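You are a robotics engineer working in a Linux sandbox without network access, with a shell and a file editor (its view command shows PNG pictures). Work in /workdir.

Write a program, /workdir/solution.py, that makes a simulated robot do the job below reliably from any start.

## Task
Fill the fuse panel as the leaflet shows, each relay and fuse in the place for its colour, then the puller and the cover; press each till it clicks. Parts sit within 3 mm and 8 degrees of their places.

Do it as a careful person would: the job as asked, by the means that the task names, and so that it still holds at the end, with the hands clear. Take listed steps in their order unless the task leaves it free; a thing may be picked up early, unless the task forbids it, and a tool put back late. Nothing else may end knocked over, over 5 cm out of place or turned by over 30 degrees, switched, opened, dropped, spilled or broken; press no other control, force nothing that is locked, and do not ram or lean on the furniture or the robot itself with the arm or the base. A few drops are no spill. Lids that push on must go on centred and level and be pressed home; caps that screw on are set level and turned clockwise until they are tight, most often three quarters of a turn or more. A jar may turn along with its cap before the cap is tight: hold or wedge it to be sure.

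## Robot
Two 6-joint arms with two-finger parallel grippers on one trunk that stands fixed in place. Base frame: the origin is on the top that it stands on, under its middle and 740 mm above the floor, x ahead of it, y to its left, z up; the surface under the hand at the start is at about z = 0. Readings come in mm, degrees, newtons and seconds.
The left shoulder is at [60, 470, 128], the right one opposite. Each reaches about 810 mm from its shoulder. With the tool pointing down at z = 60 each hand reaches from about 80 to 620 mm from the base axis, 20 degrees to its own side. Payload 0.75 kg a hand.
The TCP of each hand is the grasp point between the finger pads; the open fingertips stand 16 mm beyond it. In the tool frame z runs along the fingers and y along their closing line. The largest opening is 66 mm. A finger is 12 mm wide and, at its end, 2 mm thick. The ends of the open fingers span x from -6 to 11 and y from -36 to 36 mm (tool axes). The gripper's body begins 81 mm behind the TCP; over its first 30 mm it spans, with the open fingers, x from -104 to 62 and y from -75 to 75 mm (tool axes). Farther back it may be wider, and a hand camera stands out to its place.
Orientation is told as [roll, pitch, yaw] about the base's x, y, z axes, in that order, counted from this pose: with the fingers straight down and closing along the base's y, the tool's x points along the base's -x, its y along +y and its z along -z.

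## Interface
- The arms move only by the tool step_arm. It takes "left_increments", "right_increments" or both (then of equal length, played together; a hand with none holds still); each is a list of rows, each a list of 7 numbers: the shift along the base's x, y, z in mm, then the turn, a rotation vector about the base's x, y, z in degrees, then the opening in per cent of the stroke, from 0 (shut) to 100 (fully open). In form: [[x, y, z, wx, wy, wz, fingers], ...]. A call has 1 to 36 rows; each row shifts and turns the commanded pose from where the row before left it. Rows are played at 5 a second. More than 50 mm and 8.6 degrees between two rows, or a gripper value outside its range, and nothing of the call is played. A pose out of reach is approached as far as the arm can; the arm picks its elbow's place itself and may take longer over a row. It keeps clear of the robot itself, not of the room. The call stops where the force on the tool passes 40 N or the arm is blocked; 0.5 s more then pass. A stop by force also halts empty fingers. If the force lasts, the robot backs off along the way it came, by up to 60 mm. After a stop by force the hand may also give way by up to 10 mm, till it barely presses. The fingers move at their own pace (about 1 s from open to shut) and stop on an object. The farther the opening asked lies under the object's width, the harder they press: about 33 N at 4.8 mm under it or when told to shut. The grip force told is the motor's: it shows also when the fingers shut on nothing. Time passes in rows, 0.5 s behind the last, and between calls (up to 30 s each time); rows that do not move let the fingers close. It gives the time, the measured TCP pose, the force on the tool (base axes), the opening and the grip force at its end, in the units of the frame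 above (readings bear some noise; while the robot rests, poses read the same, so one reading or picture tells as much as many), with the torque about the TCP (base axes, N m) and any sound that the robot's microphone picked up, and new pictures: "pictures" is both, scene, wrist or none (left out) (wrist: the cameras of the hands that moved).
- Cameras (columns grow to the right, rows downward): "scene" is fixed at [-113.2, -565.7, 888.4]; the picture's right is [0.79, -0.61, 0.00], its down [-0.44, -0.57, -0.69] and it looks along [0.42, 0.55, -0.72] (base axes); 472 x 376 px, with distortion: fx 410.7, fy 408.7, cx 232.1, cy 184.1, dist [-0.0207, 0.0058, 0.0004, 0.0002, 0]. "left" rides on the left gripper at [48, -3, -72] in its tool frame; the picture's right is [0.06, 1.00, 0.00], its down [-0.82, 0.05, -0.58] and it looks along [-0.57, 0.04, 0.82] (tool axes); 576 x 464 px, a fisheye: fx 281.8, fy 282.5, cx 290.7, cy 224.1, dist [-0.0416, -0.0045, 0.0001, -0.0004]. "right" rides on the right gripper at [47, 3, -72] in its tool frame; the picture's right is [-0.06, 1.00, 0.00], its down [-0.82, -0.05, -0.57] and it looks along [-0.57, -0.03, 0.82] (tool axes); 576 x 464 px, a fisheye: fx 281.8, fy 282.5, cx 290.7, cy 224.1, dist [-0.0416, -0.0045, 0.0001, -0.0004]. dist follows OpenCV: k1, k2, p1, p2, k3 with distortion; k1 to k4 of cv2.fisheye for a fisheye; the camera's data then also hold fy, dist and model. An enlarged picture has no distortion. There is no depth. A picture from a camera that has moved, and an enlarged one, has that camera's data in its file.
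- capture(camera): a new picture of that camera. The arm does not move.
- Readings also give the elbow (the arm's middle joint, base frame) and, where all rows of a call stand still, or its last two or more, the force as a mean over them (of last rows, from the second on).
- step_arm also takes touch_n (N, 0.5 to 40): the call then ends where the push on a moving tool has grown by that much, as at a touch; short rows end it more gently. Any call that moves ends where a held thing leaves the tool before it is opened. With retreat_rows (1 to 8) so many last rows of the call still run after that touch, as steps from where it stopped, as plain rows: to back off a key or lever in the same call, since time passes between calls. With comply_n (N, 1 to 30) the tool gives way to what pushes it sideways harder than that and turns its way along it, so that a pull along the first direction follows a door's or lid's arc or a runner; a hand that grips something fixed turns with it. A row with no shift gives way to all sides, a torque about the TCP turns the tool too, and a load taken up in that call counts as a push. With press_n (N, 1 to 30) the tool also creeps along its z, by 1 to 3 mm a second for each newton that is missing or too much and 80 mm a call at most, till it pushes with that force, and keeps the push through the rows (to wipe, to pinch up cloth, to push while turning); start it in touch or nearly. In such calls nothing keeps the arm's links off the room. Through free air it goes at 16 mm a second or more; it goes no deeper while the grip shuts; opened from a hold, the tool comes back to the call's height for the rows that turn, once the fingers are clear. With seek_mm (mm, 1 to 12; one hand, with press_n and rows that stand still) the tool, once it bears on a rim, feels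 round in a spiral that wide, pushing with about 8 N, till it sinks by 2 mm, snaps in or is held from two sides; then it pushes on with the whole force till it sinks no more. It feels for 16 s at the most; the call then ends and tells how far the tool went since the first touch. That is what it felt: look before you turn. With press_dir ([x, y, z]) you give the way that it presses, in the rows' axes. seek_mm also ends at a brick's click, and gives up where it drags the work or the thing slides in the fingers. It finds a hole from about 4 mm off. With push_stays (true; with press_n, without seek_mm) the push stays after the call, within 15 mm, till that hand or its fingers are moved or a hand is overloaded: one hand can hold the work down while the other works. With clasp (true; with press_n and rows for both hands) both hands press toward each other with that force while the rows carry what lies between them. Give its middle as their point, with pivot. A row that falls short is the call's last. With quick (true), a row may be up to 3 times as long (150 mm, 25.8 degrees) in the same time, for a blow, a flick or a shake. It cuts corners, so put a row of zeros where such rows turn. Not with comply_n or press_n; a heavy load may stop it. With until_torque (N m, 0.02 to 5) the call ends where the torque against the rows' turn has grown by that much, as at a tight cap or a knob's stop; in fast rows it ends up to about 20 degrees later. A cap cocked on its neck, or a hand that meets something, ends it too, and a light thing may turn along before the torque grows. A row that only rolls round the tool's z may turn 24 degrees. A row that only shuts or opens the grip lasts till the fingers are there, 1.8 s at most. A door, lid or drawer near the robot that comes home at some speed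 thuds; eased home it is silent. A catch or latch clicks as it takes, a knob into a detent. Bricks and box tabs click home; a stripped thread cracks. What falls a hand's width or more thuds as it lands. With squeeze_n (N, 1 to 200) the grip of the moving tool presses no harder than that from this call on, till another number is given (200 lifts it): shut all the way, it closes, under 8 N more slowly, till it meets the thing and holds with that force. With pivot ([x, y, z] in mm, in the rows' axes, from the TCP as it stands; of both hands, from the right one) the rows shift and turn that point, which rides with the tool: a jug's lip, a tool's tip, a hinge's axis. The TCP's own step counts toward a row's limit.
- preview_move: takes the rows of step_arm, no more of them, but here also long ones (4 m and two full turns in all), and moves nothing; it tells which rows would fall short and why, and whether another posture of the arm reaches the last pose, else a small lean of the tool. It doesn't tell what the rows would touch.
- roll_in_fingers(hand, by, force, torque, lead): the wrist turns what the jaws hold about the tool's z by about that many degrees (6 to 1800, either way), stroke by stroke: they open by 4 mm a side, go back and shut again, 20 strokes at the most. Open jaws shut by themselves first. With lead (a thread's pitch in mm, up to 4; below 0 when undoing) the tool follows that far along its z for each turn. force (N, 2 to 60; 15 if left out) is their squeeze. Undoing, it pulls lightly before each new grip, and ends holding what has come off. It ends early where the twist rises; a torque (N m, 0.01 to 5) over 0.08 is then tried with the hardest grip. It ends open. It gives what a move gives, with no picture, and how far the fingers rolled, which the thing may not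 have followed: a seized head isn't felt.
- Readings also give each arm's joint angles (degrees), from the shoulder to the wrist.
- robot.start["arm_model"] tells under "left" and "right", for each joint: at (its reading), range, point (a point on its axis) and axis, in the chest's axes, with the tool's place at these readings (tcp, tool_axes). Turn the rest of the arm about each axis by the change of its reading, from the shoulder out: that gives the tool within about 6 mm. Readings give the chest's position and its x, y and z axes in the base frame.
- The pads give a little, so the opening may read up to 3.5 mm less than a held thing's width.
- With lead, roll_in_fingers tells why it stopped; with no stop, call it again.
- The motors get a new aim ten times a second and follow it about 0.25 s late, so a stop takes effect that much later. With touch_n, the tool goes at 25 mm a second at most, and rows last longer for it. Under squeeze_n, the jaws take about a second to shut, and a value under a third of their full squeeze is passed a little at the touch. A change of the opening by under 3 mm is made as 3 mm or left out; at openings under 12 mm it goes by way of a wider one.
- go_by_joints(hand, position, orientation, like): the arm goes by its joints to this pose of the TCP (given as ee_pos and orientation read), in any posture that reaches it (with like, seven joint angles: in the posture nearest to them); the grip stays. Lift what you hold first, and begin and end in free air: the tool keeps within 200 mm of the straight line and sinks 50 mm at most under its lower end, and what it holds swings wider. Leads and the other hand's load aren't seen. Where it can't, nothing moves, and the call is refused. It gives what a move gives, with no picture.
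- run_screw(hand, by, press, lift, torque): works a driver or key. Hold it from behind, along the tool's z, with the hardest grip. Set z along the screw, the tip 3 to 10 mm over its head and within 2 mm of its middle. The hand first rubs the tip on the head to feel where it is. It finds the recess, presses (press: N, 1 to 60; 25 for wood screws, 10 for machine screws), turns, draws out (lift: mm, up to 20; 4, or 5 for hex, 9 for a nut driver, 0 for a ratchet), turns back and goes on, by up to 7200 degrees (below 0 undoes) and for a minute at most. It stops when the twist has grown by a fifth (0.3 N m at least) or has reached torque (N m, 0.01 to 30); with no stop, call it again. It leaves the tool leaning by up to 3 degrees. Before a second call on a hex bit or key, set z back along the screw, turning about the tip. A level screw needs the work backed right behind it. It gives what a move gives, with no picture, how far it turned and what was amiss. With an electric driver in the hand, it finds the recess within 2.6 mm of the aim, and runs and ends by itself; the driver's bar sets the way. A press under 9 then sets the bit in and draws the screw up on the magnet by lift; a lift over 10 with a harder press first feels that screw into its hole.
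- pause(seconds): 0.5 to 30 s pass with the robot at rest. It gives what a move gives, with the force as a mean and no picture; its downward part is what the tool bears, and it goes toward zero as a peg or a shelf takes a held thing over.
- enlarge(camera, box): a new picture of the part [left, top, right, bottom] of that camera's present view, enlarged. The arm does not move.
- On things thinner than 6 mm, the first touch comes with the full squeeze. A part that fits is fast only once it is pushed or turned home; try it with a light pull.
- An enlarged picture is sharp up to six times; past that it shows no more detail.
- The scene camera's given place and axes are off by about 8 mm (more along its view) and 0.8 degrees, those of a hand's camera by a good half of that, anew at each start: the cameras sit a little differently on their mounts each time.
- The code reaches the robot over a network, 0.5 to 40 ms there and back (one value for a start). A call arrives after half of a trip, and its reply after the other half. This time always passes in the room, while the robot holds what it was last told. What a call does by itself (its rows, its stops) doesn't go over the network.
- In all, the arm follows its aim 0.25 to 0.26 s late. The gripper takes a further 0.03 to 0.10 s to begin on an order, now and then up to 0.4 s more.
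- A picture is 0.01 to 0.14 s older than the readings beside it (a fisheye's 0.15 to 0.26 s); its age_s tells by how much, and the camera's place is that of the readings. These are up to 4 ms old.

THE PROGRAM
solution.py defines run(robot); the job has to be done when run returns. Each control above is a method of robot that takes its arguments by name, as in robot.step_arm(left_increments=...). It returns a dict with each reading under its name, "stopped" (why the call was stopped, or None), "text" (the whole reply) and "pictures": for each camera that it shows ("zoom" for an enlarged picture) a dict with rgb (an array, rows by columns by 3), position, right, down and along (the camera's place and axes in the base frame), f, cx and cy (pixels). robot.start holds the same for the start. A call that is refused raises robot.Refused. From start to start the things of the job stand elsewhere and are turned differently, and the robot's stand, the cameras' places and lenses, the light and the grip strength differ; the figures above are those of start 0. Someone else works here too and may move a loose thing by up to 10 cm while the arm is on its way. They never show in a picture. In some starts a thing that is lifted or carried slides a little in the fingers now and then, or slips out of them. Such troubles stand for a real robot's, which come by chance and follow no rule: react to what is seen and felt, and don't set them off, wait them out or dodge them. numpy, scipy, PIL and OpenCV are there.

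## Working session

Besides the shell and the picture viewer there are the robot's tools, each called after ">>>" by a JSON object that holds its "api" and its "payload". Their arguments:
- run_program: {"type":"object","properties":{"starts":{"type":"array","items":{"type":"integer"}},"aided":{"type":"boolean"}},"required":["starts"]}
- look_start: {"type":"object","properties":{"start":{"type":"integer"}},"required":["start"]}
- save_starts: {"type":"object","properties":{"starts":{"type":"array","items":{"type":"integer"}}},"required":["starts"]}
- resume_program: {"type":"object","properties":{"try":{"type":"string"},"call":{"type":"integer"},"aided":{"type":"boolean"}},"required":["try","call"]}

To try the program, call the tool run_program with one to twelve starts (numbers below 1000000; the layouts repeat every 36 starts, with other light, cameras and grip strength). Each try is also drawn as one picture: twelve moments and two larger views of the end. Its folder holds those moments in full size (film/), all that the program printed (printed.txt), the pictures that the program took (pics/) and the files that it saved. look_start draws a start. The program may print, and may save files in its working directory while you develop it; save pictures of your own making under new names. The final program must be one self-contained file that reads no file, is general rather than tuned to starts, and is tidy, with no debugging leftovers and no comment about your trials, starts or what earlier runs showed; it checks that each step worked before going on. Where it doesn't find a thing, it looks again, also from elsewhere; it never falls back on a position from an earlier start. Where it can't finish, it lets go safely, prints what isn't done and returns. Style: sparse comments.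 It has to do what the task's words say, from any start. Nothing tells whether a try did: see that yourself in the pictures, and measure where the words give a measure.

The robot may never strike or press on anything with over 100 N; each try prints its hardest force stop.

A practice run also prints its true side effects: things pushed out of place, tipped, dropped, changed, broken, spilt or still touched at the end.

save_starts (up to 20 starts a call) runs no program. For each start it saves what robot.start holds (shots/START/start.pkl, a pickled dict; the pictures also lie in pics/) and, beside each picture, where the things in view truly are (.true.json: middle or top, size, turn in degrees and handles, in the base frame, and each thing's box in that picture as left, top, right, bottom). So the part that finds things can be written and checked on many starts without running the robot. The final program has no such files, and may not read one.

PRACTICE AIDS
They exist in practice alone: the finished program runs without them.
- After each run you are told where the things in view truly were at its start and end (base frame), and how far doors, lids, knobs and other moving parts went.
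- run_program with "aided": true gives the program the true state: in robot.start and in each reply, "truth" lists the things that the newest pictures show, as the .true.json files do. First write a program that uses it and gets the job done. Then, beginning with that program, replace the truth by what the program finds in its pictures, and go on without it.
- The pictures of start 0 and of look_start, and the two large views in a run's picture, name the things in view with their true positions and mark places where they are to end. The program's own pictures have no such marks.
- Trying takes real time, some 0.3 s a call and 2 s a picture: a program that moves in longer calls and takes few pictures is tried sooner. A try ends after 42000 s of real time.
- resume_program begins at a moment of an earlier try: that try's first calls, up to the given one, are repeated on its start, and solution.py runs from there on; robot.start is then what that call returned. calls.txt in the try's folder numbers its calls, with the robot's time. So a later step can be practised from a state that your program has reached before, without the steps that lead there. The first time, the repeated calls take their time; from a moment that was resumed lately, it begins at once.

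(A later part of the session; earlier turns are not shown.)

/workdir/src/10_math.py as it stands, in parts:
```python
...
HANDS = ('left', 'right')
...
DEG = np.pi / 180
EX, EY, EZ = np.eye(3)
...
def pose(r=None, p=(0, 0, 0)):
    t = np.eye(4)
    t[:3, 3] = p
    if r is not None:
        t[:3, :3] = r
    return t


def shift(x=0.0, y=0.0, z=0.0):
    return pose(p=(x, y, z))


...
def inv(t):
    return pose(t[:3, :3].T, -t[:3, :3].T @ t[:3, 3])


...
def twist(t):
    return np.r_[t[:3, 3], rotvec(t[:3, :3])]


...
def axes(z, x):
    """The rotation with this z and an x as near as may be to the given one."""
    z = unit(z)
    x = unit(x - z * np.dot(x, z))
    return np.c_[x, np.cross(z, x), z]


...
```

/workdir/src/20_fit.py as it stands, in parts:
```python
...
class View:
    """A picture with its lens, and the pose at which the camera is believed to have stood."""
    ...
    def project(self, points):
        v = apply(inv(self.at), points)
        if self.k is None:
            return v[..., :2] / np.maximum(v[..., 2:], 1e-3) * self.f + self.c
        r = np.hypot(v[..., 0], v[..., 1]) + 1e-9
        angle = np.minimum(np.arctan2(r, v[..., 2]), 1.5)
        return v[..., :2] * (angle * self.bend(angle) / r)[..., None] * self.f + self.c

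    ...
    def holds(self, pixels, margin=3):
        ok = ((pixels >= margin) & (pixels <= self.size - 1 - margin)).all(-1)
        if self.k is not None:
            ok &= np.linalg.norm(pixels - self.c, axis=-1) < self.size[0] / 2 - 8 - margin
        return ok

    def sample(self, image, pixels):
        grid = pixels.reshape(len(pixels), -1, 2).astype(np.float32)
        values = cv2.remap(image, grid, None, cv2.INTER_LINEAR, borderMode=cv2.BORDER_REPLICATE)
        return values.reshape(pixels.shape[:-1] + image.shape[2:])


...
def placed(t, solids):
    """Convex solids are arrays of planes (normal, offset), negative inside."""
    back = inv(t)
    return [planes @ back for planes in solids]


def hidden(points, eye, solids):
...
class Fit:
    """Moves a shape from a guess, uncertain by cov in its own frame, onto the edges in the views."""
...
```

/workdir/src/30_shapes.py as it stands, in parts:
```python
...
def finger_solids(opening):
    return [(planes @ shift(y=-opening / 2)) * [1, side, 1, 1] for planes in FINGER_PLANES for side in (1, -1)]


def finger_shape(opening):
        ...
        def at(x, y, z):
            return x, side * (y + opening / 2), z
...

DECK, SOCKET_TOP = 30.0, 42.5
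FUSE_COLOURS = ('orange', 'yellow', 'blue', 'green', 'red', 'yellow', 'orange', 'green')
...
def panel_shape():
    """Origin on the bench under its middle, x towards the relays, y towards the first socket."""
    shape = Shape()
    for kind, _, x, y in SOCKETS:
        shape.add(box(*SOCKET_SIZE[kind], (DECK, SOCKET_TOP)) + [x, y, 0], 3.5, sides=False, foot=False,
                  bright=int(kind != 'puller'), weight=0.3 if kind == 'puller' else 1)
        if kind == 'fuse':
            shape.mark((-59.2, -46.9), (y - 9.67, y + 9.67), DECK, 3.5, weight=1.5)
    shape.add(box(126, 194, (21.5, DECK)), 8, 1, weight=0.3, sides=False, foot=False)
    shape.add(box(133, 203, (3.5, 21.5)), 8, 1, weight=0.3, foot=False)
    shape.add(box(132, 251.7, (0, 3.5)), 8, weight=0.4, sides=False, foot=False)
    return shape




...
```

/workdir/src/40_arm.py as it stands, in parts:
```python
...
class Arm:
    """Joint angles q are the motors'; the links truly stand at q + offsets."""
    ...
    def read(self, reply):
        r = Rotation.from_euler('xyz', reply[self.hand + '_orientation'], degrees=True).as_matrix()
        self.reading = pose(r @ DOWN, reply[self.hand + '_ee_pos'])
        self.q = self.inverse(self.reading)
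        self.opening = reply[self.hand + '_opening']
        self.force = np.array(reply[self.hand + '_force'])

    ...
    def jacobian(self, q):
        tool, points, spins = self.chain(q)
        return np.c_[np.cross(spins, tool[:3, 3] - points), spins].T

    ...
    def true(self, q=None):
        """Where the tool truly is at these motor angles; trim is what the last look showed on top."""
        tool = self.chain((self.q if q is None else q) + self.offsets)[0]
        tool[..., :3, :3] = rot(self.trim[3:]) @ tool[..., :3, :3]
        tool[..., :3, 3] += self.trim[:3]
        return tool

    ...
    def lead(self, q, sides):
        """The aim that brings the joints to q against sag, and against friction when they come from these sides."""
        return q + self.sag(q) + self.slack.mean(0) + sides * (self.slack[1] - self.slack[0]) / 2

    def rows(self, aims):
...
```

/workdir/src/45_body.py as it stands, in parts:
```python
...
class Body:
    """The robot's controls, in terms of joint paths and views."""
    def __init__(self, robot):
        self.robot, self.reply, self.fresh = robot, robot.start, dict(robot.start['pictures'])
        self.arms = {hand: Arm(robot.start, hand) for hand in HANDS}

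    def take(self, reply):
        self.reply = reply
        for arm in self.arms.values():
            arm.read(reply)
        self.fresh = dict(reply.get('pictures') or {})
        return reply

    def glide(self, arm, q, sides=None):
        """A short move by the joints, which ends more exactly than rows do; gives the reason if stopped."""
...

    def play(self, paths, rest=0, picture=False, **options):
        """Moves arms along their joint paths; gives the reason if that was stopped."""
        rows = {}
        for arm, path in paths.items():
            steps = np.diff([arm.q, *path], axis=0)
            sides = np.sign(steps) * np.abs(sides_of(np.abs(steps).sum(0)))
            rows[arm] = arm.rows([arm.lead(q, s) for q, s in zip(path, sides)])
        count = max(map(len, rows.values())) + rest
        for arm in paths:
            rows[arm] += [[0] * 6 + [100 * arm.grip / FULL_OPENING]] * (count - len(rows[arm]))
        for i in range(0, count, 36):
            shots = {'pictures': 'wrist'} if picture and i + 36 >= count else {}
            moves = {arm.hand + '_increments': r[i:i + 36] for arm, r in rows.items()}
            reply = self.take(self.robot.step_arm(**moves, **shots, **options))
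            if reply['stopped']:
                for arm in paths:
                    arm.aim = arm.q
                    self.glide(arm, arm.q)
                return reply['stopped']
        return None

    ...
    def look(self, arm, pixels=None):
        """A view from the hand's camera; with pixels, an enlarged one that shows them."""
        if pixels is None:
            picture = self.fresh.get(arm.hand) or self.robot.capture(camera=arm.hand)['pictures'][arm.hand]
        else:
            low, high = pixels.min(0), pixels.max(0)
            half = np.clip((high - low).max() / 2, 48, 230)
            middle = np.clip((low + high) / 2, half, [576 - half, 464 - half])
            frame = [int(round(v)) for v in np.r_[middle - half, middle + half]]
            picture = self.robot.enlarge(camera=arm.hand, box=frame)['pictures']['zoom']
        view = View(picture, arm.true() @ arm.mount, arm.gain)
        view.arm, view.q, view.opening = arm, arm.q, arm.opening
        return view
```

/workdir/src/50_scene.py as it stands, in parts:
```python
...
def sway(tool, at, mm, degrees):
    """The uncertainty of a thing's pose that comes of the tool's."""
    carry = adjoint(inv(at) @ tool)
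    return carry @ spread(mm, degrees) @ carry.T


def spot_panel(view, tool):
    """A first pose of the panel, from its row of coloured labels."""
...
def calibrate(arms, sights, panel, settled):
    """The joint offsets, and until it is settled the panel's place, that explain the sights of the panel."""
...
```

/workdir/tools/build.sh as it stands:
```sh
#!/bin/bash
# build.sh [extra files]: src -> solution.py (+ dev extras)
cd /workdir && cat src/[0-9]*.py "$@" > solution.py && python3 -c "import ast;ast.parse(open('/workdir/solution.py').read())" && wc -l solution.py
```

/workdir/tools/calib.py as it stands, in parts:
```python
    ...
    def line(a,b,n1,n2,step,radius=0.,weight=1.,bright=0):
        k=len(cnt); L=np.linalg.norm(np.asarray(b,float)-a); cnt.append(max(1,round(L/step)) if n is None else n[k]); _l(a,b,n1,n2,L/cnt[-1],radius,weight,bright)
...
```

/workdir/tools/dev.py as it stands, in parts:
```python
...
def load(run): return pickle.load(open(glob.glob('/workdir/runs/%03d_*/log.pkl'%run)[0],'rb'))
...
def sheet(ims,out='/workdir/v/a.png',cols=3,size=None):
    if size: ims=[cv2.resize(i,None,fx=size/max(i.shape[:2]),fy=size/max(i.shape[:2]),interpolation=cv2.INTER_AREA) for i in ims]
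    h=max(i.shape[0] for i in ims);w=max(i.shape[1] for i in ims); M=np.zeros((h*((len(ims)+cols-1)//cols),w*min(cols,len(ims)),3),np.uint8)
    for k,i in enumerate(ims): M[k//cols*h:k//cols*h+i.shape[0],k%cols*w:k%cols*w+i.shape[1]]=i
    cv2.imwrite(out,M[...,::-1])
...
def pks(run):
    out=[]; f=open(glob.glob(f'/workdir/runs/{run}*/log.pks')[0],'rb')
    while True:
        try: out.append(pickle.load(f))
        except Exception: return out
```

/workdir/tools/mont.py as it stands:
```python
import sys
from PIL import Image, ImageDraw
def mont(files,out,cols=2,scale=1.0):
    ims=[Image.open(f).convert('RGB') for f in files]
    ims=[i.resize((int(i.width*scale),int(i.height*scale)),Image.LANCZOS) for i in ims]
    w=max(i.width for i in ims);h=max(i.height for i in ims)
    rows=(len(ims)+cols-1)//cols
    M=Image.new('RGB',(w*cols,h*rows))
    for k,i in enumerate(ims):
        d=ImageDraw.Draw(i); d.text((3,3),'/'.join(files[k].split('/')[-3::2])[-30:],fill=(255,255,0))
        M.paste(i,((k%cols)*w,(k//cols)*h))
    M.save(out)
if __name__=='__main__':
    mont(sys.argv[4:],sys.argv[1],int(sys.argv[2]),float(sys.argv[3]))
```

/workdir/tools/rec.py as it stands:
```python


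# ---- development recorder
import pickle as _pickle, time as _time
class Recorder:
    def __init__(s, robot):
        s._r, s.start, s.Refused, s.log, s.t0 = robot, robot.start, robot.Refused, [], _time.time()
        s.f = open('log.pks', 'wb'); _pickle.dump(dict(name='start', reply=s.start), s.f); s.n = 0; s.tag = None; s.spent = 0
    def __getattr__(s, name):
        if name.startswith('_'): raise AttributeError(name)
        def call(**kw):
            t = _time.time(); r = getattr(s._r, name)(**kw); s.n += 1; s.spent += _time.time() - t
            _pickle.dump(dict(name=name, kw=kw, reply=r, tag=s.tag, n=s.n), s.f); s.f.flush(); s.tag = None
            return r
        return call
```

View /workdir/v/a.png

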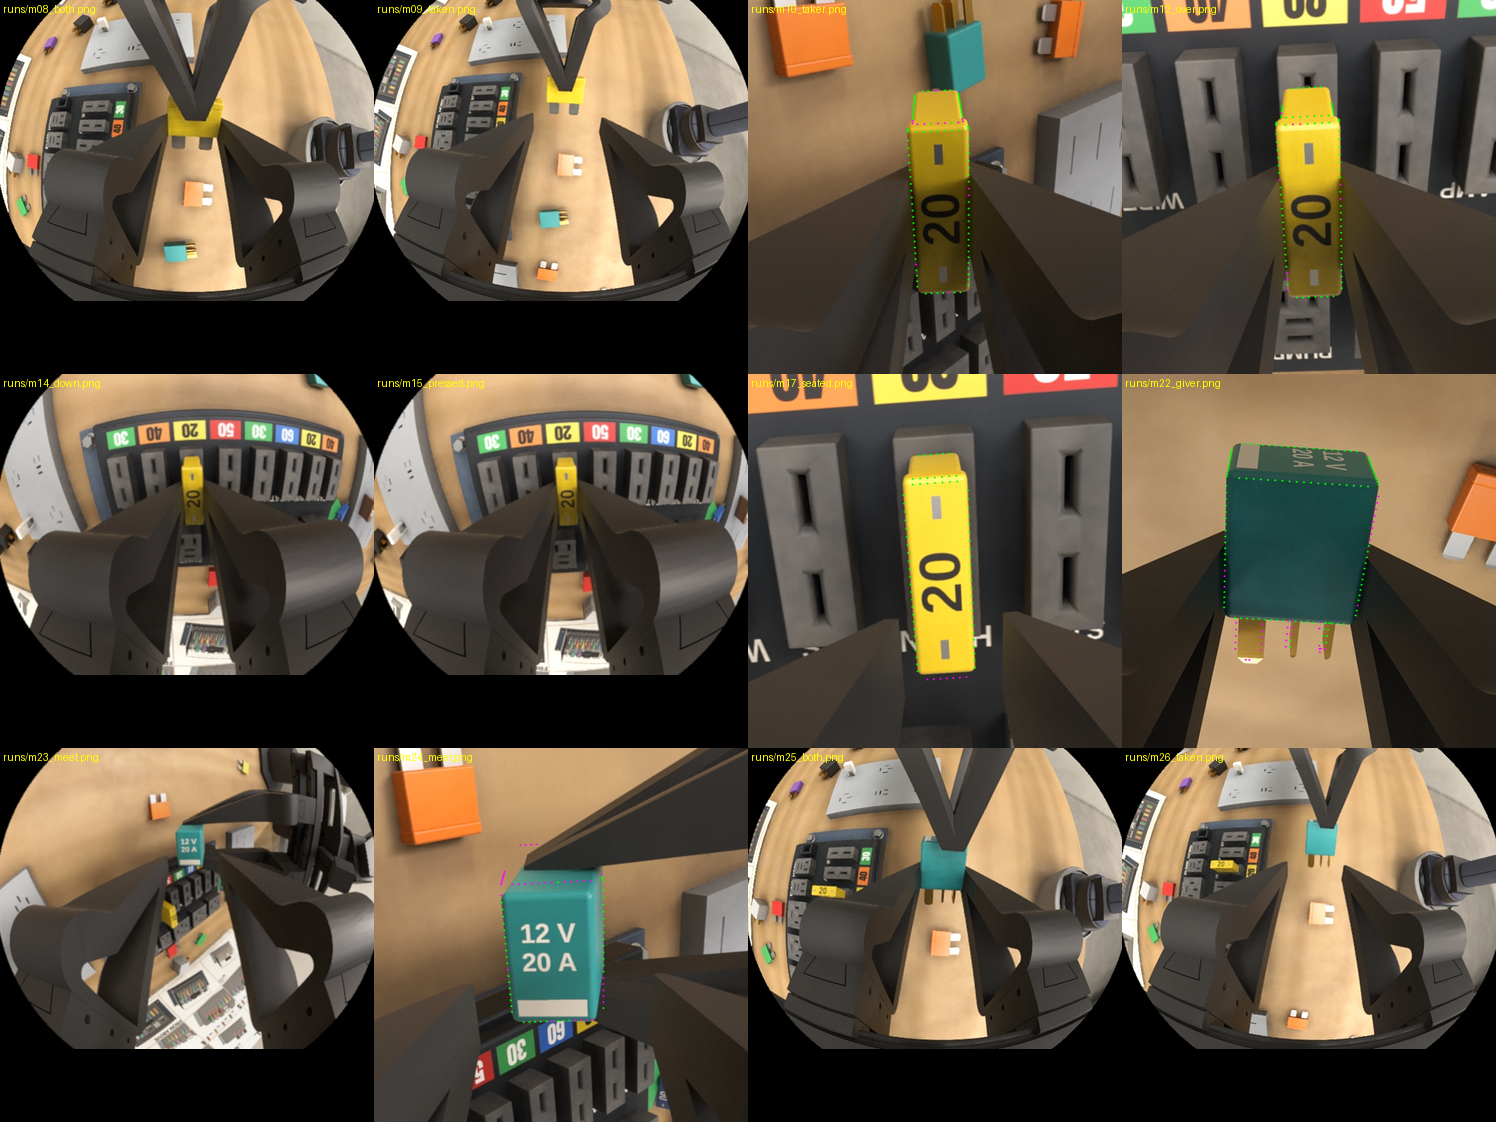

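```bash
cd /workdir; python3 tools/mont.py v/a.png 3 0.8 runs/016_start11/m{27,29,31,32,33,34}*.png; cat runs/016_start11/calls.txt | sed -n 120,145p | cut -c1-150
```

```text
120 153.2 s capture
121 153.3 s enlarge
122 154.1 s step_arm
123 154.8 s go_by_joints
124 155.5 s step_arm
125 156.2 s go_by_joints
126 156.3 s capture
127 157.1 s step_arm
128 157.8 s go_by_joints
129 159.1 s step_arm
130 160.4 s step_arm
131 160.5 s capture
132 161.4 s step_arm
133 162.3 s step_arm
134 163.2 s step_arm
135 164.1 s step_arm
136 165.1 s step_arm
137 165.8 s go_by_joints
138 165.8 s capture
139 166.8 s step_arm
140 168.1 s step_arm
141 168.1 s capture
142 168.2 s enlarge
143 169.4 s step_arm
144 177.1 s step_arm
145 178.2 s step_arm
```

View /workdir/v/a.png

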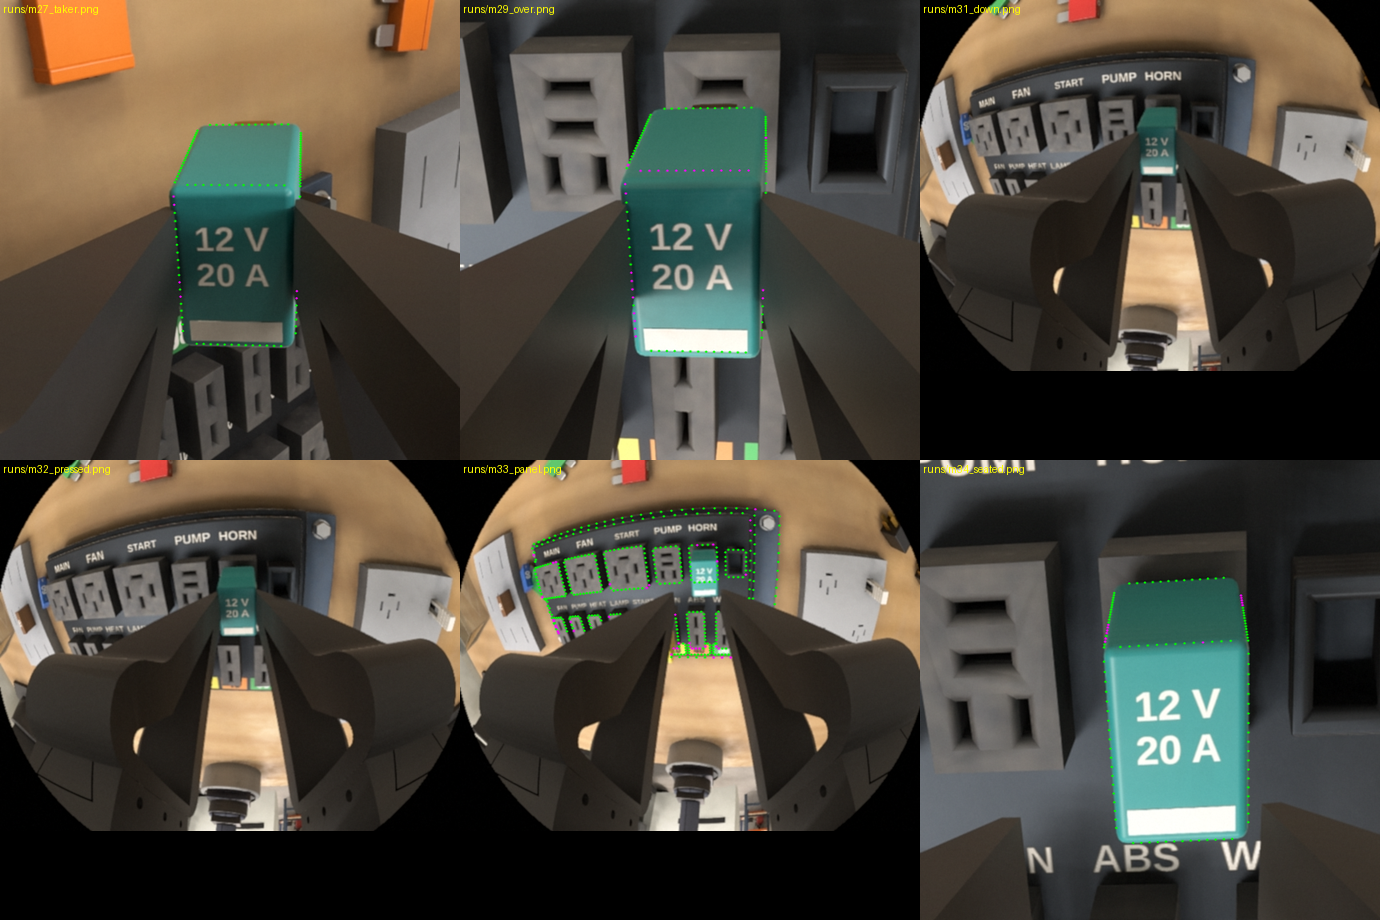

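```bash
cd /workdir
cat > exp/m2.py <<'E'

STIFFNESS = np.array([43, 265, 227, 10.4, 37, 10.4]) * 1000
def run(robot):
    np.set_printoptions(precision=1,suppress=True,linewidth=170)
    import pickle
    start=pickle.load(open('/workdir/runs/016_start11/log.pks','rb'))['reply']; now=robot.start
    robot=Recorder(robot); robot.start=start; b=Body(robot); b.take(now); r=b.arms['right']; r.grip=19; b.glide(r,r.q)
    T=r.true(); r.grip=0; b.play({r:r.line(T@shift(x=-3.8,y=-1,z=30))},rest=4)
    show=lambda n:print(n,twist(inv(T)@r.true())*[1,1,1,57,57,57],r.force,b.reply['stopped'],[l for l in b.reply['text'].split('\n') if not l.startswith(('left','right','chest','clock'))])
    b.play({r:r.line(T@shift(x=-3.8,y=-1,z=44),4)},rest=1); show('touch'); q=r.q
    for F in (8,14,20,24,28,32,36,40,44):
        aim=r.lead(q,0)+r.jacobian(q)[2]*-F/STIFFNESS
        b.take(robot.step_arm(right_increments=r.rows([aim])+[[0]*7])); show(F)
        if 'snap' in b.reply['text'] or b.reply['stopped']: print({k:v for k,v in b.reply.items() if not k.startswith(('left','right','chest','text','truth','pictures'))}); break
    b.look(r); b.glide(r,r.q); b.play({r:r.line(T)},rest=1); b.look(r)
E
tools/build.sh tools/rec.py exp/m2.py
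```

```text
774 solution.py
```

>>> {"api": "resume_program", "payload": {"try": "016_start11", "call": 140, "aided": true}}

```text
start 11: the program ran to its end; ended at 179 s after 12 calls; force stops 0; side effects: none; picture: runs/017_start11/film.png
truly, at the start (base frame, mm): cube relay middle [392.0, -224.0, 14.0], turned 59.0 degrees; cube relay middle [479.0, 39.0, 14.0], turned 70.0 degrees; cube relay middle [355.0, -305.0, 14.0], turned 65.0 degrees; slim relay middle [471.0, -199.0, 8.0], turned 89.0 degrees; slim relay middle [189.0, 120.0, 8.0], turned -173.0 degrees; maxi fuse middle [195.0, 209.0, 4.0], turned -98.0 degrees; maxi fuse middle [101.0, 270.0, 4.0], turned -107.0 degrees; maxi fuse middle [343.0, 183.0, 10.0], turned -109.0 degrees; maxi fuse middle [460.0, 105.0, 4.0], turned -143.0 degrees; maxi fuse middle [427.0, 32.0, 4.0], turned 88.0 degrees; maxi fuse middle [189.0, -39.0, 4.0], turned -105.0 degrees; maxi fuse middle [170.0, 47.0, 4.0], turned 178.0 degrees; maxi fuse middle [340.0, 161.0, 10.0], turned 89.0 degrees; fuse puller middle [326.0, -192.0, 25.0], turned -86.0 degrees; panel cover middle [366.0, 430.0, 38.0], turned -158.0 degrees; spare fuse middle [325.0, 218.0, 21.0], turned -90.0 degrees
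truly, at the end (base frame, mm): cube relay middle [392.0, -224.0, 14.0], turned 59.0 degrees; cube relay middle [479.0, 39.0, 14.0], turned 70.0 degrees; cube relay middle [355.0, -305.0, 14.0], turned 65.0 degrees; slim relay middle [471.0, -199.0, 8.0], turned 89.0 degrees; slim relay middle [343.0, -28.0, 53.0], turned -91.0 degrees; maxi fuse middle [195.0, 209.0, 4.0], turned -98.0 degrees; maxi fuse middle [101.0, 270.0, 4.0], turned -107.0 degrees; maxi fuse middle [343.0, 183.0, 10.0], turned -109.0 degrees; maxi fuse middle [460.0, 105.0, 4.0], turned -143.0 degrees; maxi fuse middle [427.0, 32.0, 4.0], turned 88.0 degrees; maxi fuse middle [289.0, 2.0, 50.0], turned 90.0 degrees; maxi fuse middle [170.0, 47.0, 4.0], turned 178.0 degrees; maxi fuse middle [340.0, 161.0, 10.0], turned 89.0 degrees; fuse puller middle [326.0, -192.0, 25.0], turned -86.0 degrees; panel cover middle [366.0, 430.0, 38.0], turned -158.0 degrees; relay carrier middle [268.0, -170.0, 8.0], turned -86.0 degrees
touch [-2.5 -2.5 38.2  0.7  0.3  0.1] [ 1.3  2.5 10.7] None []
8 [-2.7 -2.8 38.4  1.   0.1  0.2] [-0.9 -1.4  6.2] None []
14 [-2.7 -2.7 38.4  1.   0.1  0.3] [ 4.7  5.5 13.2] None []
20 [-2.4 -2.3 38.6  1.1 -0.3  0.6] [ 4.3  3.3 18.7] None []
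24 [-2.  -1.3 38.8  1.1 -0.5  0.7] [ 3.1  2.1 20.4] None []
28 [-2.  -1.  39.6  1.2 -0.5  0.9] [ 5.9  6.  24. ] None ['heard: snap']
{'stopped': None, 'clock': 176.7, 'heard': 'snap'}
```

```bash
cd /workdir; python3 - <<'E'
s=open('src/30_shapes.py').read()
s=s.replace("DECK, SOCKET_TOP = 30.0, 42.5","PLATE, LEDGE, DECK, SOCKET_TOP = 6.3, 24.3, 32.8, 45.3")
s=s.replace("(21.5, DECK)","(LEDGE, DECK)").replace("(3.5, 21.5)","(PLATE, LEDGE)").replace("(0, 3.5)), 8","(0, PLATE)), 8").replace("\n\n\n\n\nHEIGHT","\n\n\nHEIGHT")
open('src/30_shapes.py','w').write(s)
s=open('src/45_body.py').read()
s=s.replace("""        self.fresh = dict(reply.get('pictures') or {})
        return reply
""","""        self.still = still
        return reply
""").replace("def take(self, reply):","def take(self, reply, still=False):")
s=s.replace("self.robot, self.reply, self.fresh = robot, robot.start, dict(robot.start['pictures'])","self.robot, self.reply, self.still = robot, robot.start, True")
s=s.replace("def play(self, paths, rest=0, picture=False, **options):","def play(self, paths, rest=0, **options):")
s=s.replace("""            shots = {'pictures': 'wrist'} if picture and i + 36 >= count else {}
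""","").replace("**moves, **shots, **options))","**moves, **options), rest > 0)")
s=s.replace("""        if pixels is None:
            picture = self.fresh.get(arm.hand) or self.robot""","""        if not self.still:
            self.take(self.robot.pause(seconds=0.5), True)
        if pixels is None:
            picture = self.robot""")
open('src/45_body.py','w').write(s)
E
cat tools/calib.py; ls runs/006_*/pics | tr '\n' ' '; python3 - <<'E'
import json
for s in range(20):
    import glob
    T={}
    for f in glob.glob(f'/workdir/shots/{s}/pics/*.true.json'):
        d=json.load(open(f)); d=d['things'] if isinstance(d,dict) and 'things' in d else d
        for t in d:
            if t['name'] not in('cube relay','slim relay','maxi fuse'): T[t['name']]=t
    print(s,'; '.join('%s %s %s'%(k[:12],[int(x) for x in t['centre']],int(t['yaw'])) for k,t in T.items()))
print(T['panel cover'],T['fuse puller'])
E
```

```text
def calshape(make,P,groups,free,rounds=(8,6,5,4,3,3,2,2,2),floor=.04,prior=None,quiet=False):
    """groups: dict(at=shape pose, views, cov, [guess], [arg], [screens]); make(P,arg,counts)->(shape,counts); key 'tie' shares one pose"""
    P=dict(P); P0=dict(P); ties=sorted({g.get('tie',i) for i,g in enumerate(groups)},key=str); m=len(free); N=m+6*len(ties)
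    for g in groups: g.setdefault('guess',g['at'].copy())
    for reach in rounds:
        data=[]; cache={}
        for i,g in enumerate(groups):
            a=g.get('arg')
            if a not in cache:
                s,cnt=make(P,a,None); cache[a]=(s,np.stack([(make({**P,k:P[k]+.01},a,cnt)[0].points[:,:3]-s.points[:,:3])/.01 for k in free],-1) if m else np.zeros((len(s.points),3,0)))
            s,D=cache[a]; o=m+6*ties.index(g.get('tie',i))
            for v in g['views']:
                e=edge_profiles(s,g['at'],v,g.get('screens',()),int(np.ceil(reach))+2)
                if e is None: continue
                J=np.zeros((len(e['u']),N)); J[:,:m]=np.einsum('ni,nik->nk',e['jac'][:,:3],D[e['index']]); J[:,o:o+6]=e['jac']
                data.append((J,*ridges(e['strength'],floor),e['weight']))
        where=data[0][1]; J=np.concatenate([d[0] for d in data]); worth=np.concatenate([d[2] for d in data]); weight=np.concatenate([d[3] for d in data]); where=np.concatenate([d[1] for d in data])
        info=np.zeros((N,N)); off=np.zeros(N); info[range(m),range(m)]=[1/(prior or {}).get(k,3)**2 for k in free]; off[:m]=[P[k]-P0[k] for k in free]
        for i,g in enumerate(groups):
            o=m+6*ties.index(g.get('tie',i)); info[o:o+6,o:o+6]=np.linalg.inv(g['cov']); off[o:o+6]=twist(inv(g['guess'])@g['at'])
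        d=np.zeros(N); rows=np.arange(len(J))
        for width in np.array([1,.7,.5,.4])*reach:
            gap=where-(J@d)[:,None]; pick=np.argmax(worth*np.exp(-(gap/(1.5*width))**2/2),1); miss,found=gap[rows,pick],worth[rows,pick]
            w=weight*found/(1+(miss/width)**2)**2; H=J.T*w@J+info; d=d+np.linalg.solve(H,J.T@(w*miss)-info@(off+d))
        for k,x in zip(free,d): P[k]+=x
        for i,g in enumerate(groups):
            o=m+6*ties.index(g.get('tie',i)); g['at']=g['at']@from_twist(d[o:o+6])
    sd=np.sqrt(np.diag(np.linalg.inv(H)))[:m]
    if not quiet: print('inl',((np.abs(miss)<1)&(found>0)).mean(),'med',np.median(np.abs(miss[found>0])),' '.join('%s=%.3f(%.2f)'%(k,P[k],s) for k,s in zip(free,sd)))
    return P
def counted(s,n):
    cnt=[]; _l=s.line
    def line(a,b,n1,n2,step,radius=0.,weight=1.,bright=0):
        k=len(cnt); L=np.linalg.norm(np.asarray(b,float)-a); cnt.append(max(1,round(L/step)) if n is None else n[k]); _l(a,b,n1,n2,L/cnt[-1],radius,weight,bright)
    s.line=line; return cnt
def told_tool(r,h): return pose(Rotation.from_euler('xyz',r[h+'_orientation'],degrees=True).as_matrix()@np.diag([-1.,1,-1]),r[h+'_ee_pos'])
000_left.json 000_left.png 000_right.json 000_right.png 000_scene.json 000_scene.png 002_left.json 002_left.png 003_zoom.json 003_zoom.png 004_left.json 004_left.png 006_zoom.json 006_zoom.png 007_left.json 007_left.png 008_zoom.json 008_zoom.png 009_left.json 009_left.png 011_zoom.json 011_zoom.png 012_left.json 012_left.png 013_zoom.json 013_zoom.png 014_zoom.json 014_zoom.png 015_left.json 015_left.png 017_zoom.json 017_zoom.png 018_left.json 018_left.png 019_zoom.json 019_zoom.png 020_left.json 020_left.png 022_zoom.json 022_zoom.png 023_left.json 023_left.png 024_zoom.json 024_zoom.png 025_left.json 025_left.png 027_zoom.json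 027_zoom.png 031_right.json 031_right.png 032_zoom.json 032_zoom.png 033_right.json 033_right.png 035_zoom.json 035_zoom.png 036_right.json 036_right.png 037_zoom.json 037_zoom.png 038_zoom.json 038_zoom.png 039_right.json 039_right.png 041_zoom.json 041_zoom.png 042_zoom.json 042_zoom.png 043_right.json 043_right.png 044_zoom.json 044_zoom.png 045_right.json 045_right.png 047_zoom.json 047_zoom.png 048_right.json 048_right.png 049_zoom.json 049_zoom.png 050_zoom.json 050_zoom.png 0 fuse puller [266, -118, 25] -93; panel cover [361, 532, 38] 74; spare fuse [325, 318, 21] -90
1 fuse puller [388, -199, 25] -90; panel cover [366, 440, 38] 138; relay carrie [332, -174, 8] -90
2 fuse puller [381, -206, 25] -90; panel cover [327, 481, 38] -179; relay carrie [325, -180, 8] -90
3 fuse puller [243, -202, 25] -108; panel cover [310, 465, 38] -3; spare fuse [325, 218, 21] -90
4 fuse puller [386, -238, 25] -84; panel cover [471, 438, 38] -86; spare fuse [325, 218, 21] -90
5 fuse puller [434, -247, 25] -91; panel cover [384, 448, 38] -141; spare fuse [325, 218, 21] -90
6 fuse puller [366, -149, 25] -78; panel cover [388, 494, 38] 54; filter cap [365, -350, 47] -90
7 fuse puller [376, -157, 25] -87; panel cover [356, 486, 38] -94; relay carrie [318, -134, 8] -87
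8 fuse puller [375, -203, 25] -88; panel cover [349, 419, 38] -93; relay carrie [318, -180, 8] -88
9 fuse puller [352, -203, 25] -94; panel cover [315, 441, 38] -139; relay carrie [298, -173, 8] -94
10 fuse puller [275, -308, 25] -112; panel cover [363, 425, 38] 179; spare fuse [325, 168, 21] -90
11 fuse puller [326, -192, 25] -86; panel cover [366, 430, 38] -158; spare fuse [325, 218, 21] -90
12 fuse puller [317, -264, 25] -75; panel cover [256, 390, 38] -113; relay carrie [256, -253, 8] -75
13 fuse puller [431, -225, 25] -84; panel cover [417, 414, 38] -176; spare fuse [325, 168, 21] -90
14 fuse puller [381, -206, 25] -90; panel cover [424, 436, 38] 132; spare fuse [325, 218, 21] -90
15 fuse puller [381, -256, 25] -90; panel cover [391, 390, 38] 174; spare fuse [325, 168, 21] -90
16 fuse puller [375, -162, 25] -97; panel cover [469, 555, 38] 2; filter cap [365, -300, 47] -90
17 fuse puller [386, -111, 25] -90; panel cover [316, 543, 38] -9; relay carrie [330, -85, 8] -90
18 fuse puller [312, -309, 25] -111; panel cover [293, 338, 38] 0; filter cap [315, -450, 47] -90
19 fuse puller [344, -178, 25] -97; panel cover [321, 495, 38] -102; filter cap [315, -350, 47] -90
{'name': 'panel cover', 'centre': [321.0, 495.0, 38.0], 'size': [202.0, 132.0, 76.0], 'yaw': -102.0, 'tilt': 0, 'foot_top_z': [0.0, 76.0], 'box': [303, 44, 463, 172]} {'name': 'fuse puller', 'centre': [344.0, -178.0, 25.0], 'size': [8.0, 13.0, 42.0], 'yaw': -97.0, 'tilt': 0, 'foot_top_z': [4.0, 46.0], 'box': [22, 134, 35, 148]}
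```

```bash
cd /workdir; p=$(ls -d runs/006_*)/pics; python3 tools/mont.py v/a.png 3 0.8 $p/{002_left,003_zoom,004_left,006_zoom,037_zoom,041_zoom}.png
```

```text
(no output)
```

View /workdir/v/a.png

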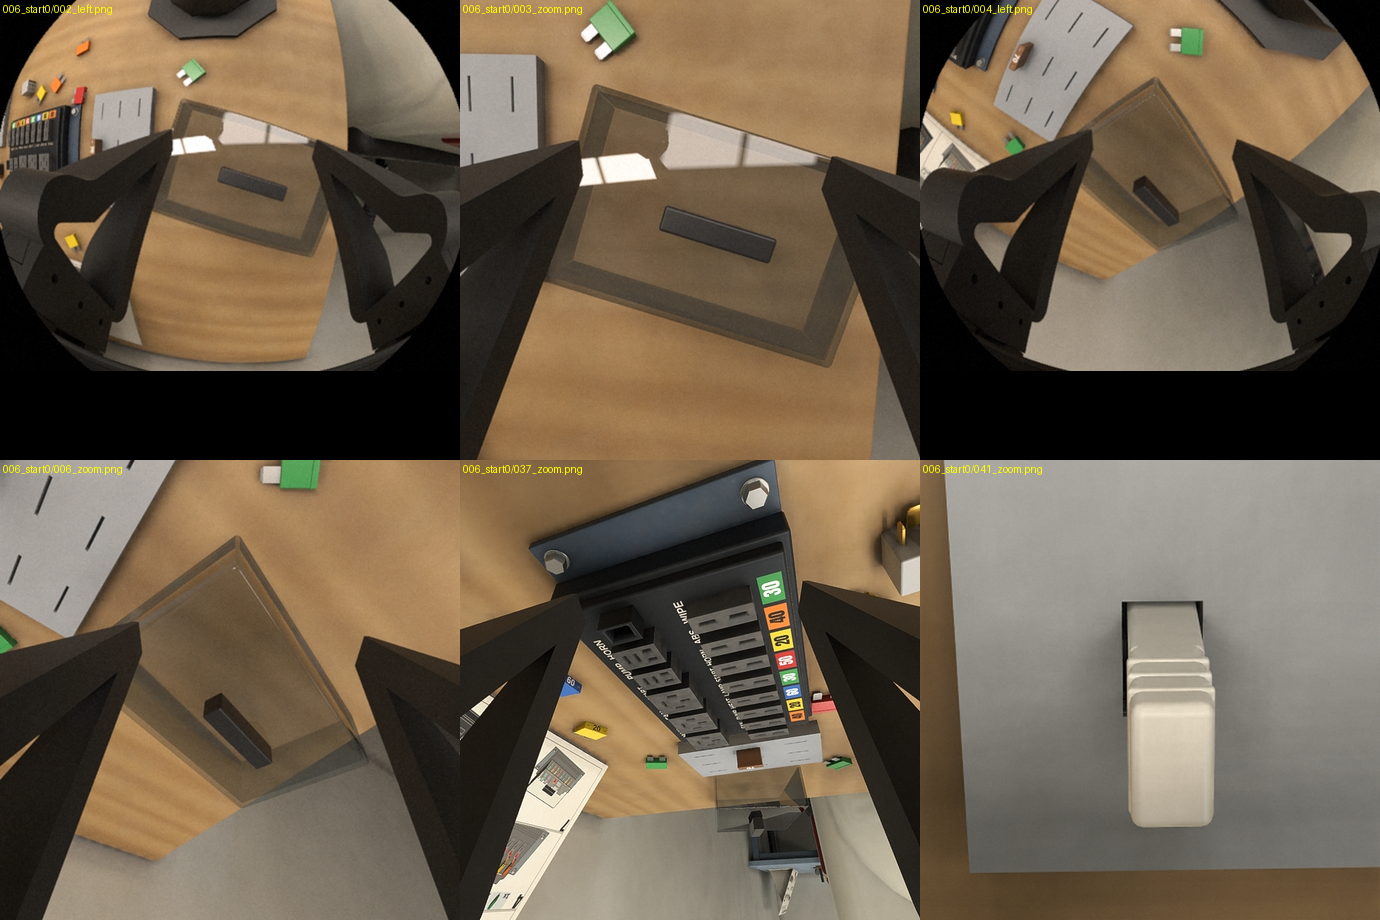

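```bash
cd /workdir; p=$(ls -d runs/006_*)/pics; python3 tools/mont.py v/a.png 3 0.7 $p/{042_zoom,044_zoom,047_zoom}.png; python3 - <<'E'
exec(open('/workdir/tools/dev.py').read())
ims=[]
for run in ('008_start11','008_start12'):
    L=pks(run)
    for e in L:
        if e.get('tag')=='survey':
            for h,p in e['reply']['pictures'].items(): print(run,e['name'],h,p['position'].round(),p['along'].round(2)); ims.append(p['rgb'])
sheet(ims[:12],'/workdir/v/b.png',4,400)
E
```

```text
008_start11 step_arm right [ 329. -123.  356.] [ 0.48  0.14 -0.86]
008_start11 step_arm left [114. 337. 361.] [ 0.43  0.03 -0.9 ]
008_start11 step_arm right [138. -84. 357.] [ 0.42 -0.05 -0.91]
008_start11 step_arm left [344. 316. 351.] [ 0.45  0.2  -0.87]
008_start11 step_arm right [ 112. -339.  360.] [ 0.43 -0.02 -0.9 ]
008_start11 step_arm left [331. 122. 357.] [ 0.48 -0.13 -0.87]
008_start11 step_arm right [ 344. -314.  352.] [ 0.46 -0.2  -0.86]
008_start11 step_arm left [135.  86. 358.] [ 0.43  0.03 -0.9 ]
008_start12 step_arm right [ 330. -123.  357.] [ 0.48  0.14 -0.86]
008_start12 step_arm left [115. 338. 360.] [ 0.43  0.03 -0.9 ]
008_start12 step_arm right [138. -85. 358.] [ 0.43 -0.04 -0.9 ]
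008_start12 step_arm left [343. 315. 353.] [ 0.45  0.21 -0.87]
008_start12 step_arm right [ 114. -338.  362.] [ 0.42 -0.03 -0.9 ]
008_start12 step_arm left [329. 121. 356.] [ 0.48 -0.14 -0.87]
008_start12 step_arm right [ 345. -312.  351.] [ 0.45 -0.21 -0.87]
008_start12 step_arm left [138.  84. 359.] [ 0.43  0.04 -0.9 ]
```

View /workdir/v/a.png

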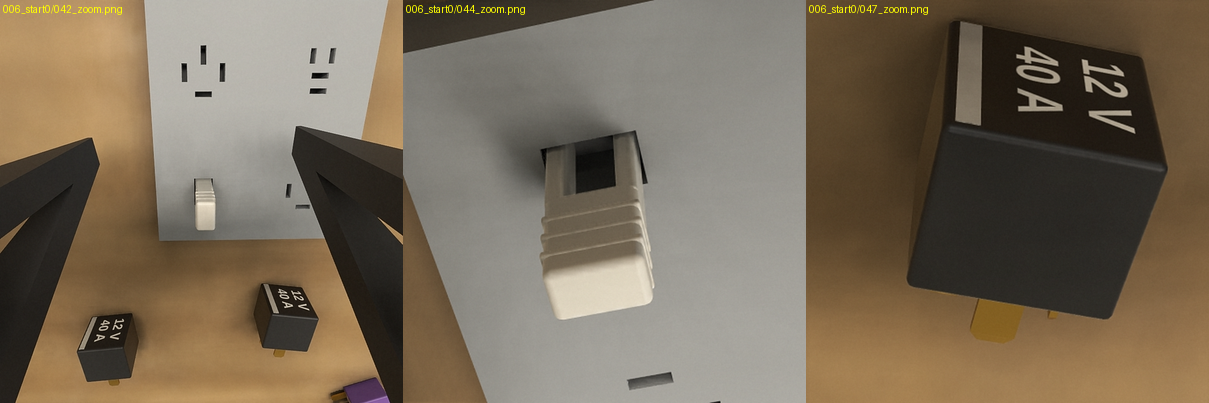

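View /workdir/v/b.png

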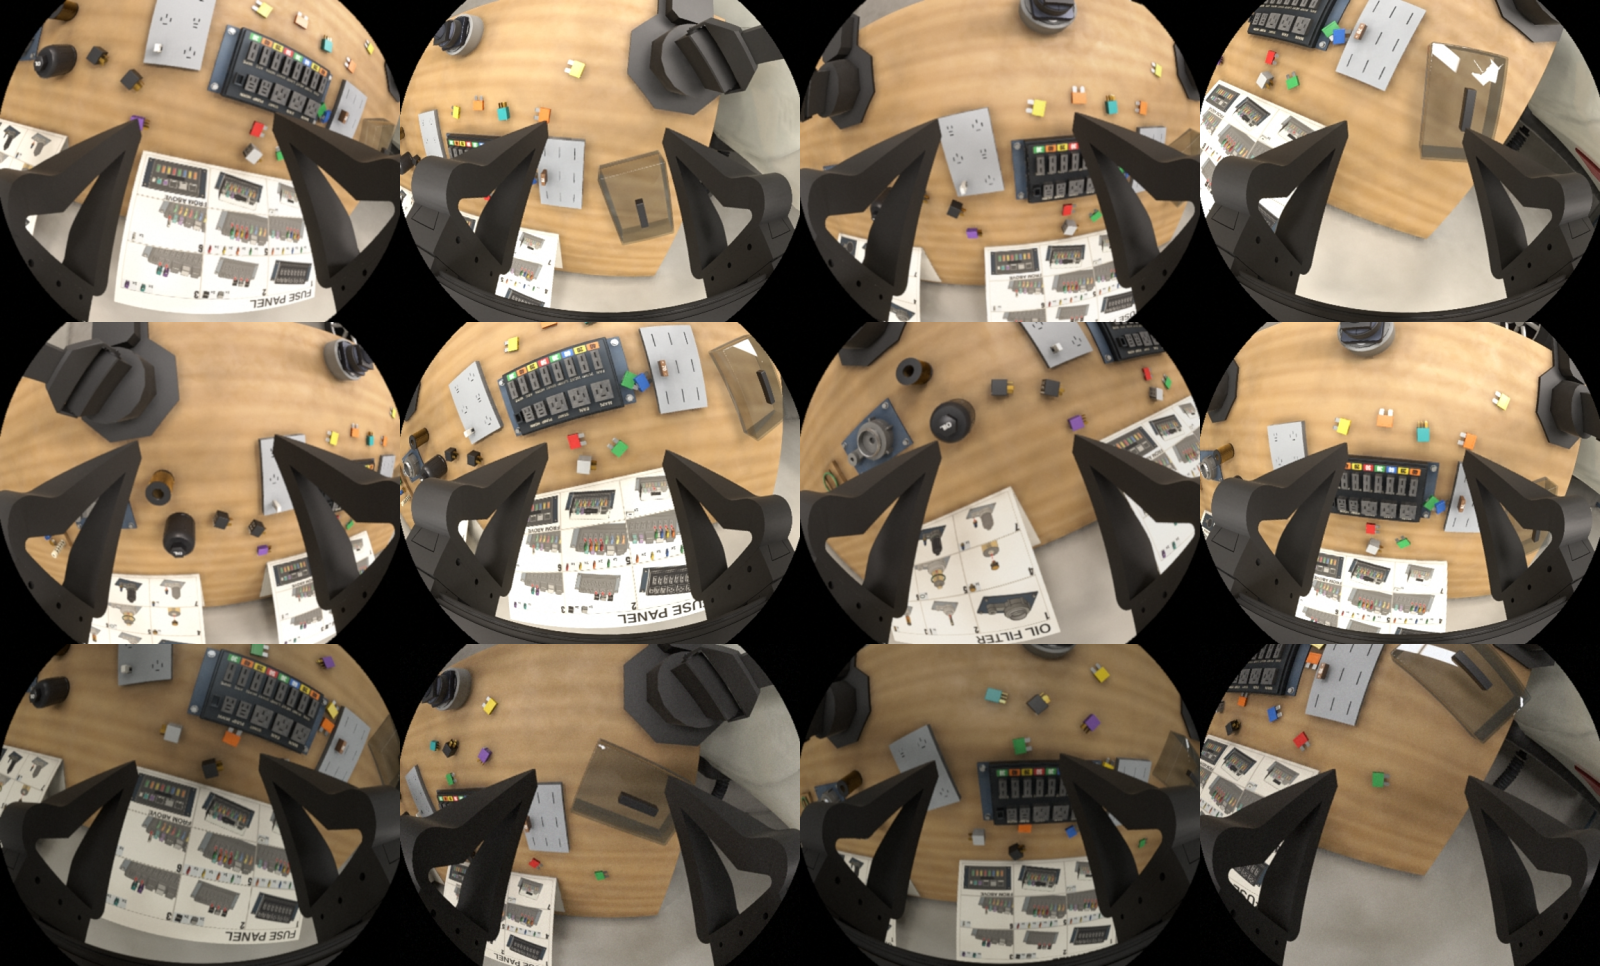

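```bash
cd /workdir; cat > exp/leaf.py <<'E'
exec(open('/workdir/tools/dev.py').read())
def setup(run):
    L=pks(run); st=L[0]['reply']; arms={h:Arm(st,h) for h in HANDS}; views=[]; S=panel_shape(); sights=[]
    for h,a in arms.items():
        v=View(st['pictures'][h],a.mount,a.gain); f=Fit(finger_shape(66),np.eye(4),sway(a.mount,np.eye(4),[3,3,5],[.3,.3,.5]),[v],floor=.03); a.mount=inv(f.at)@a.mount
    for e in L:
        if e.get('tag')=='survey':
            for h,p in e['reply']['pictures'].items():
                a=arms[h]; a.read(e['reply']); v=View(p,a.true()@a.mount,a.gain); v.arm,v.q,v.opening=a,a.q,66; views.append(v)
    for v in views:
        tool=v.at@inv(v.arm.mount); g=spot_panel(v,tool)
        if g:
            f=Fit(S,g[0],g[1],[v],placed(tool,finger_solids(66)))
            if f.share>.7 and f.count>300: sights.append((v.arm,v.q,inv(f.at)@tool,f.cov)); P=f.at
    P=calibrate(list(arms.values()),sights,pose(axes(EZ,P[:3,0]),P[:3,3]*[1,1,0]),False)
    for v in views: v.at=v.arm.true(v.q)@v.arm.mount
    return views,P
if __name__=='__main__':
  for run in ('008_start11','008_start12'):
    views,P=setup(run); print(P[:3,3])
    # plane sweep: x = x0 + z/tan(slope)
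    best=[]
    for x0 in np.arange(500,580,3.):
      for sl in np.arange(30,80,2.5):
        s,y=np.meshgrid(np.arange(10,150,3.),np.arange(-100,150,3.)); pts=np.stack([x0+s*np.cos(sl*DEG),y,s*np.sin(sl*DEG)],-1)
        im=[]
        for v in (views[0],views[5]):
            u=v.project(pts); ok=v.holds(u)&~hidden(pts.reshape(-1,3),v.at[:3,3],placed(v.at@inv(v.arm.mount),finger_solids(66))).reshape(s.shape); g=v.sample(cv2.GaussianBlur(v.log,(0,0),2),u).mean(-1); im.append((g,ok))
        ok=im[0][1]&im[1][1]
        if ok.sum()>500: best.append((np.corrcoef(im[0][0][ok],im[1][0][ok])[0,1],x0,sl))
    print(np.array(sorted(best)[-5:]))
E
python3 exp/leaf.py; python3 - <<'E'
exec(open('/workdir/tools/dev.py').read())
st=pks('008_start11')[0]['reply']; print(Arm(st,'left').links)
E
```

```text
[320.02  34.59  -0.  ]
[[  0.99 524.    57.5 ]
 [  0.99 527.    60.  ]
 [  0.99 527.    57.5 ]
 [  0.99 533.    62.5 ]
 [  0.99 530.    60.  ]]
[317.49 -18.06  -0.  ]
[[  0.96 512.    60.  ]
 [  0.97 518.    60.  ]
 [  0.97 518.    62.5 ]
 [  0.97 512.    57.5 ]
 [  0.97 515.    60.  ]]
[305.92 299.99 199.75]
```

```bash
cd /workdir
cat > exp/cov.py <<'E'
__name__='x'
exec(open('/workdir/exp/leaf.py').read())
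ims=[]
for run in ('008_start11','008_start12'):
    views,P=setup(run)
    g=np.stack(np.meshgrid(np.arange(-20,700,2.),np.arange(-700,740,2.),indexing='ij'),-1); 
    for z in (0,):
        pts=np.concatenate([g,np.full(g.shape[:2]+(1,),z)],-1); acc=[]
        for v in views:
            u=v.project(pts); ok=v.holds(u)&~hidden(pts.reshape(-1,3),v.at[:3,3],placed(v.at@inv(v.arm.mount),finger_solids(68))).reshape(g.shape[:2])
            c=v.sample((v.rgb*v.arm.gain).astype(np.float32),u); c[~ok]=np.nan; acc.append(c)
        acc=np.array(acc); n=np.isfinite(acc[...,0]).sum(0)
        ims.append(np.nan_to_num(np.nanmedian(acc,0)).clip(0,255).astype(np.uint8)[::-1,::-1]); ims.append(cv2.applyColorMap((n*40).clip(0,255).astype(np.uint8),cv2.COLORMAP_JET)[::-1,::-1,::-1])
sheet(ims,cols=2)
E
python3 exp/cov.py 2>&1 | grep -v Warn
```

```text
  ims.append(np.nan_to_num(np.nanmedian(acc,0)).clip(0,255).astype(np.uint8)[::-1,::-1]); ims.append(cv2.applyColorMap((n*40).clip(0,255).astype(np.uint8),cv2.COLORMAP_JET)[::-1,::-1,::-1])
```

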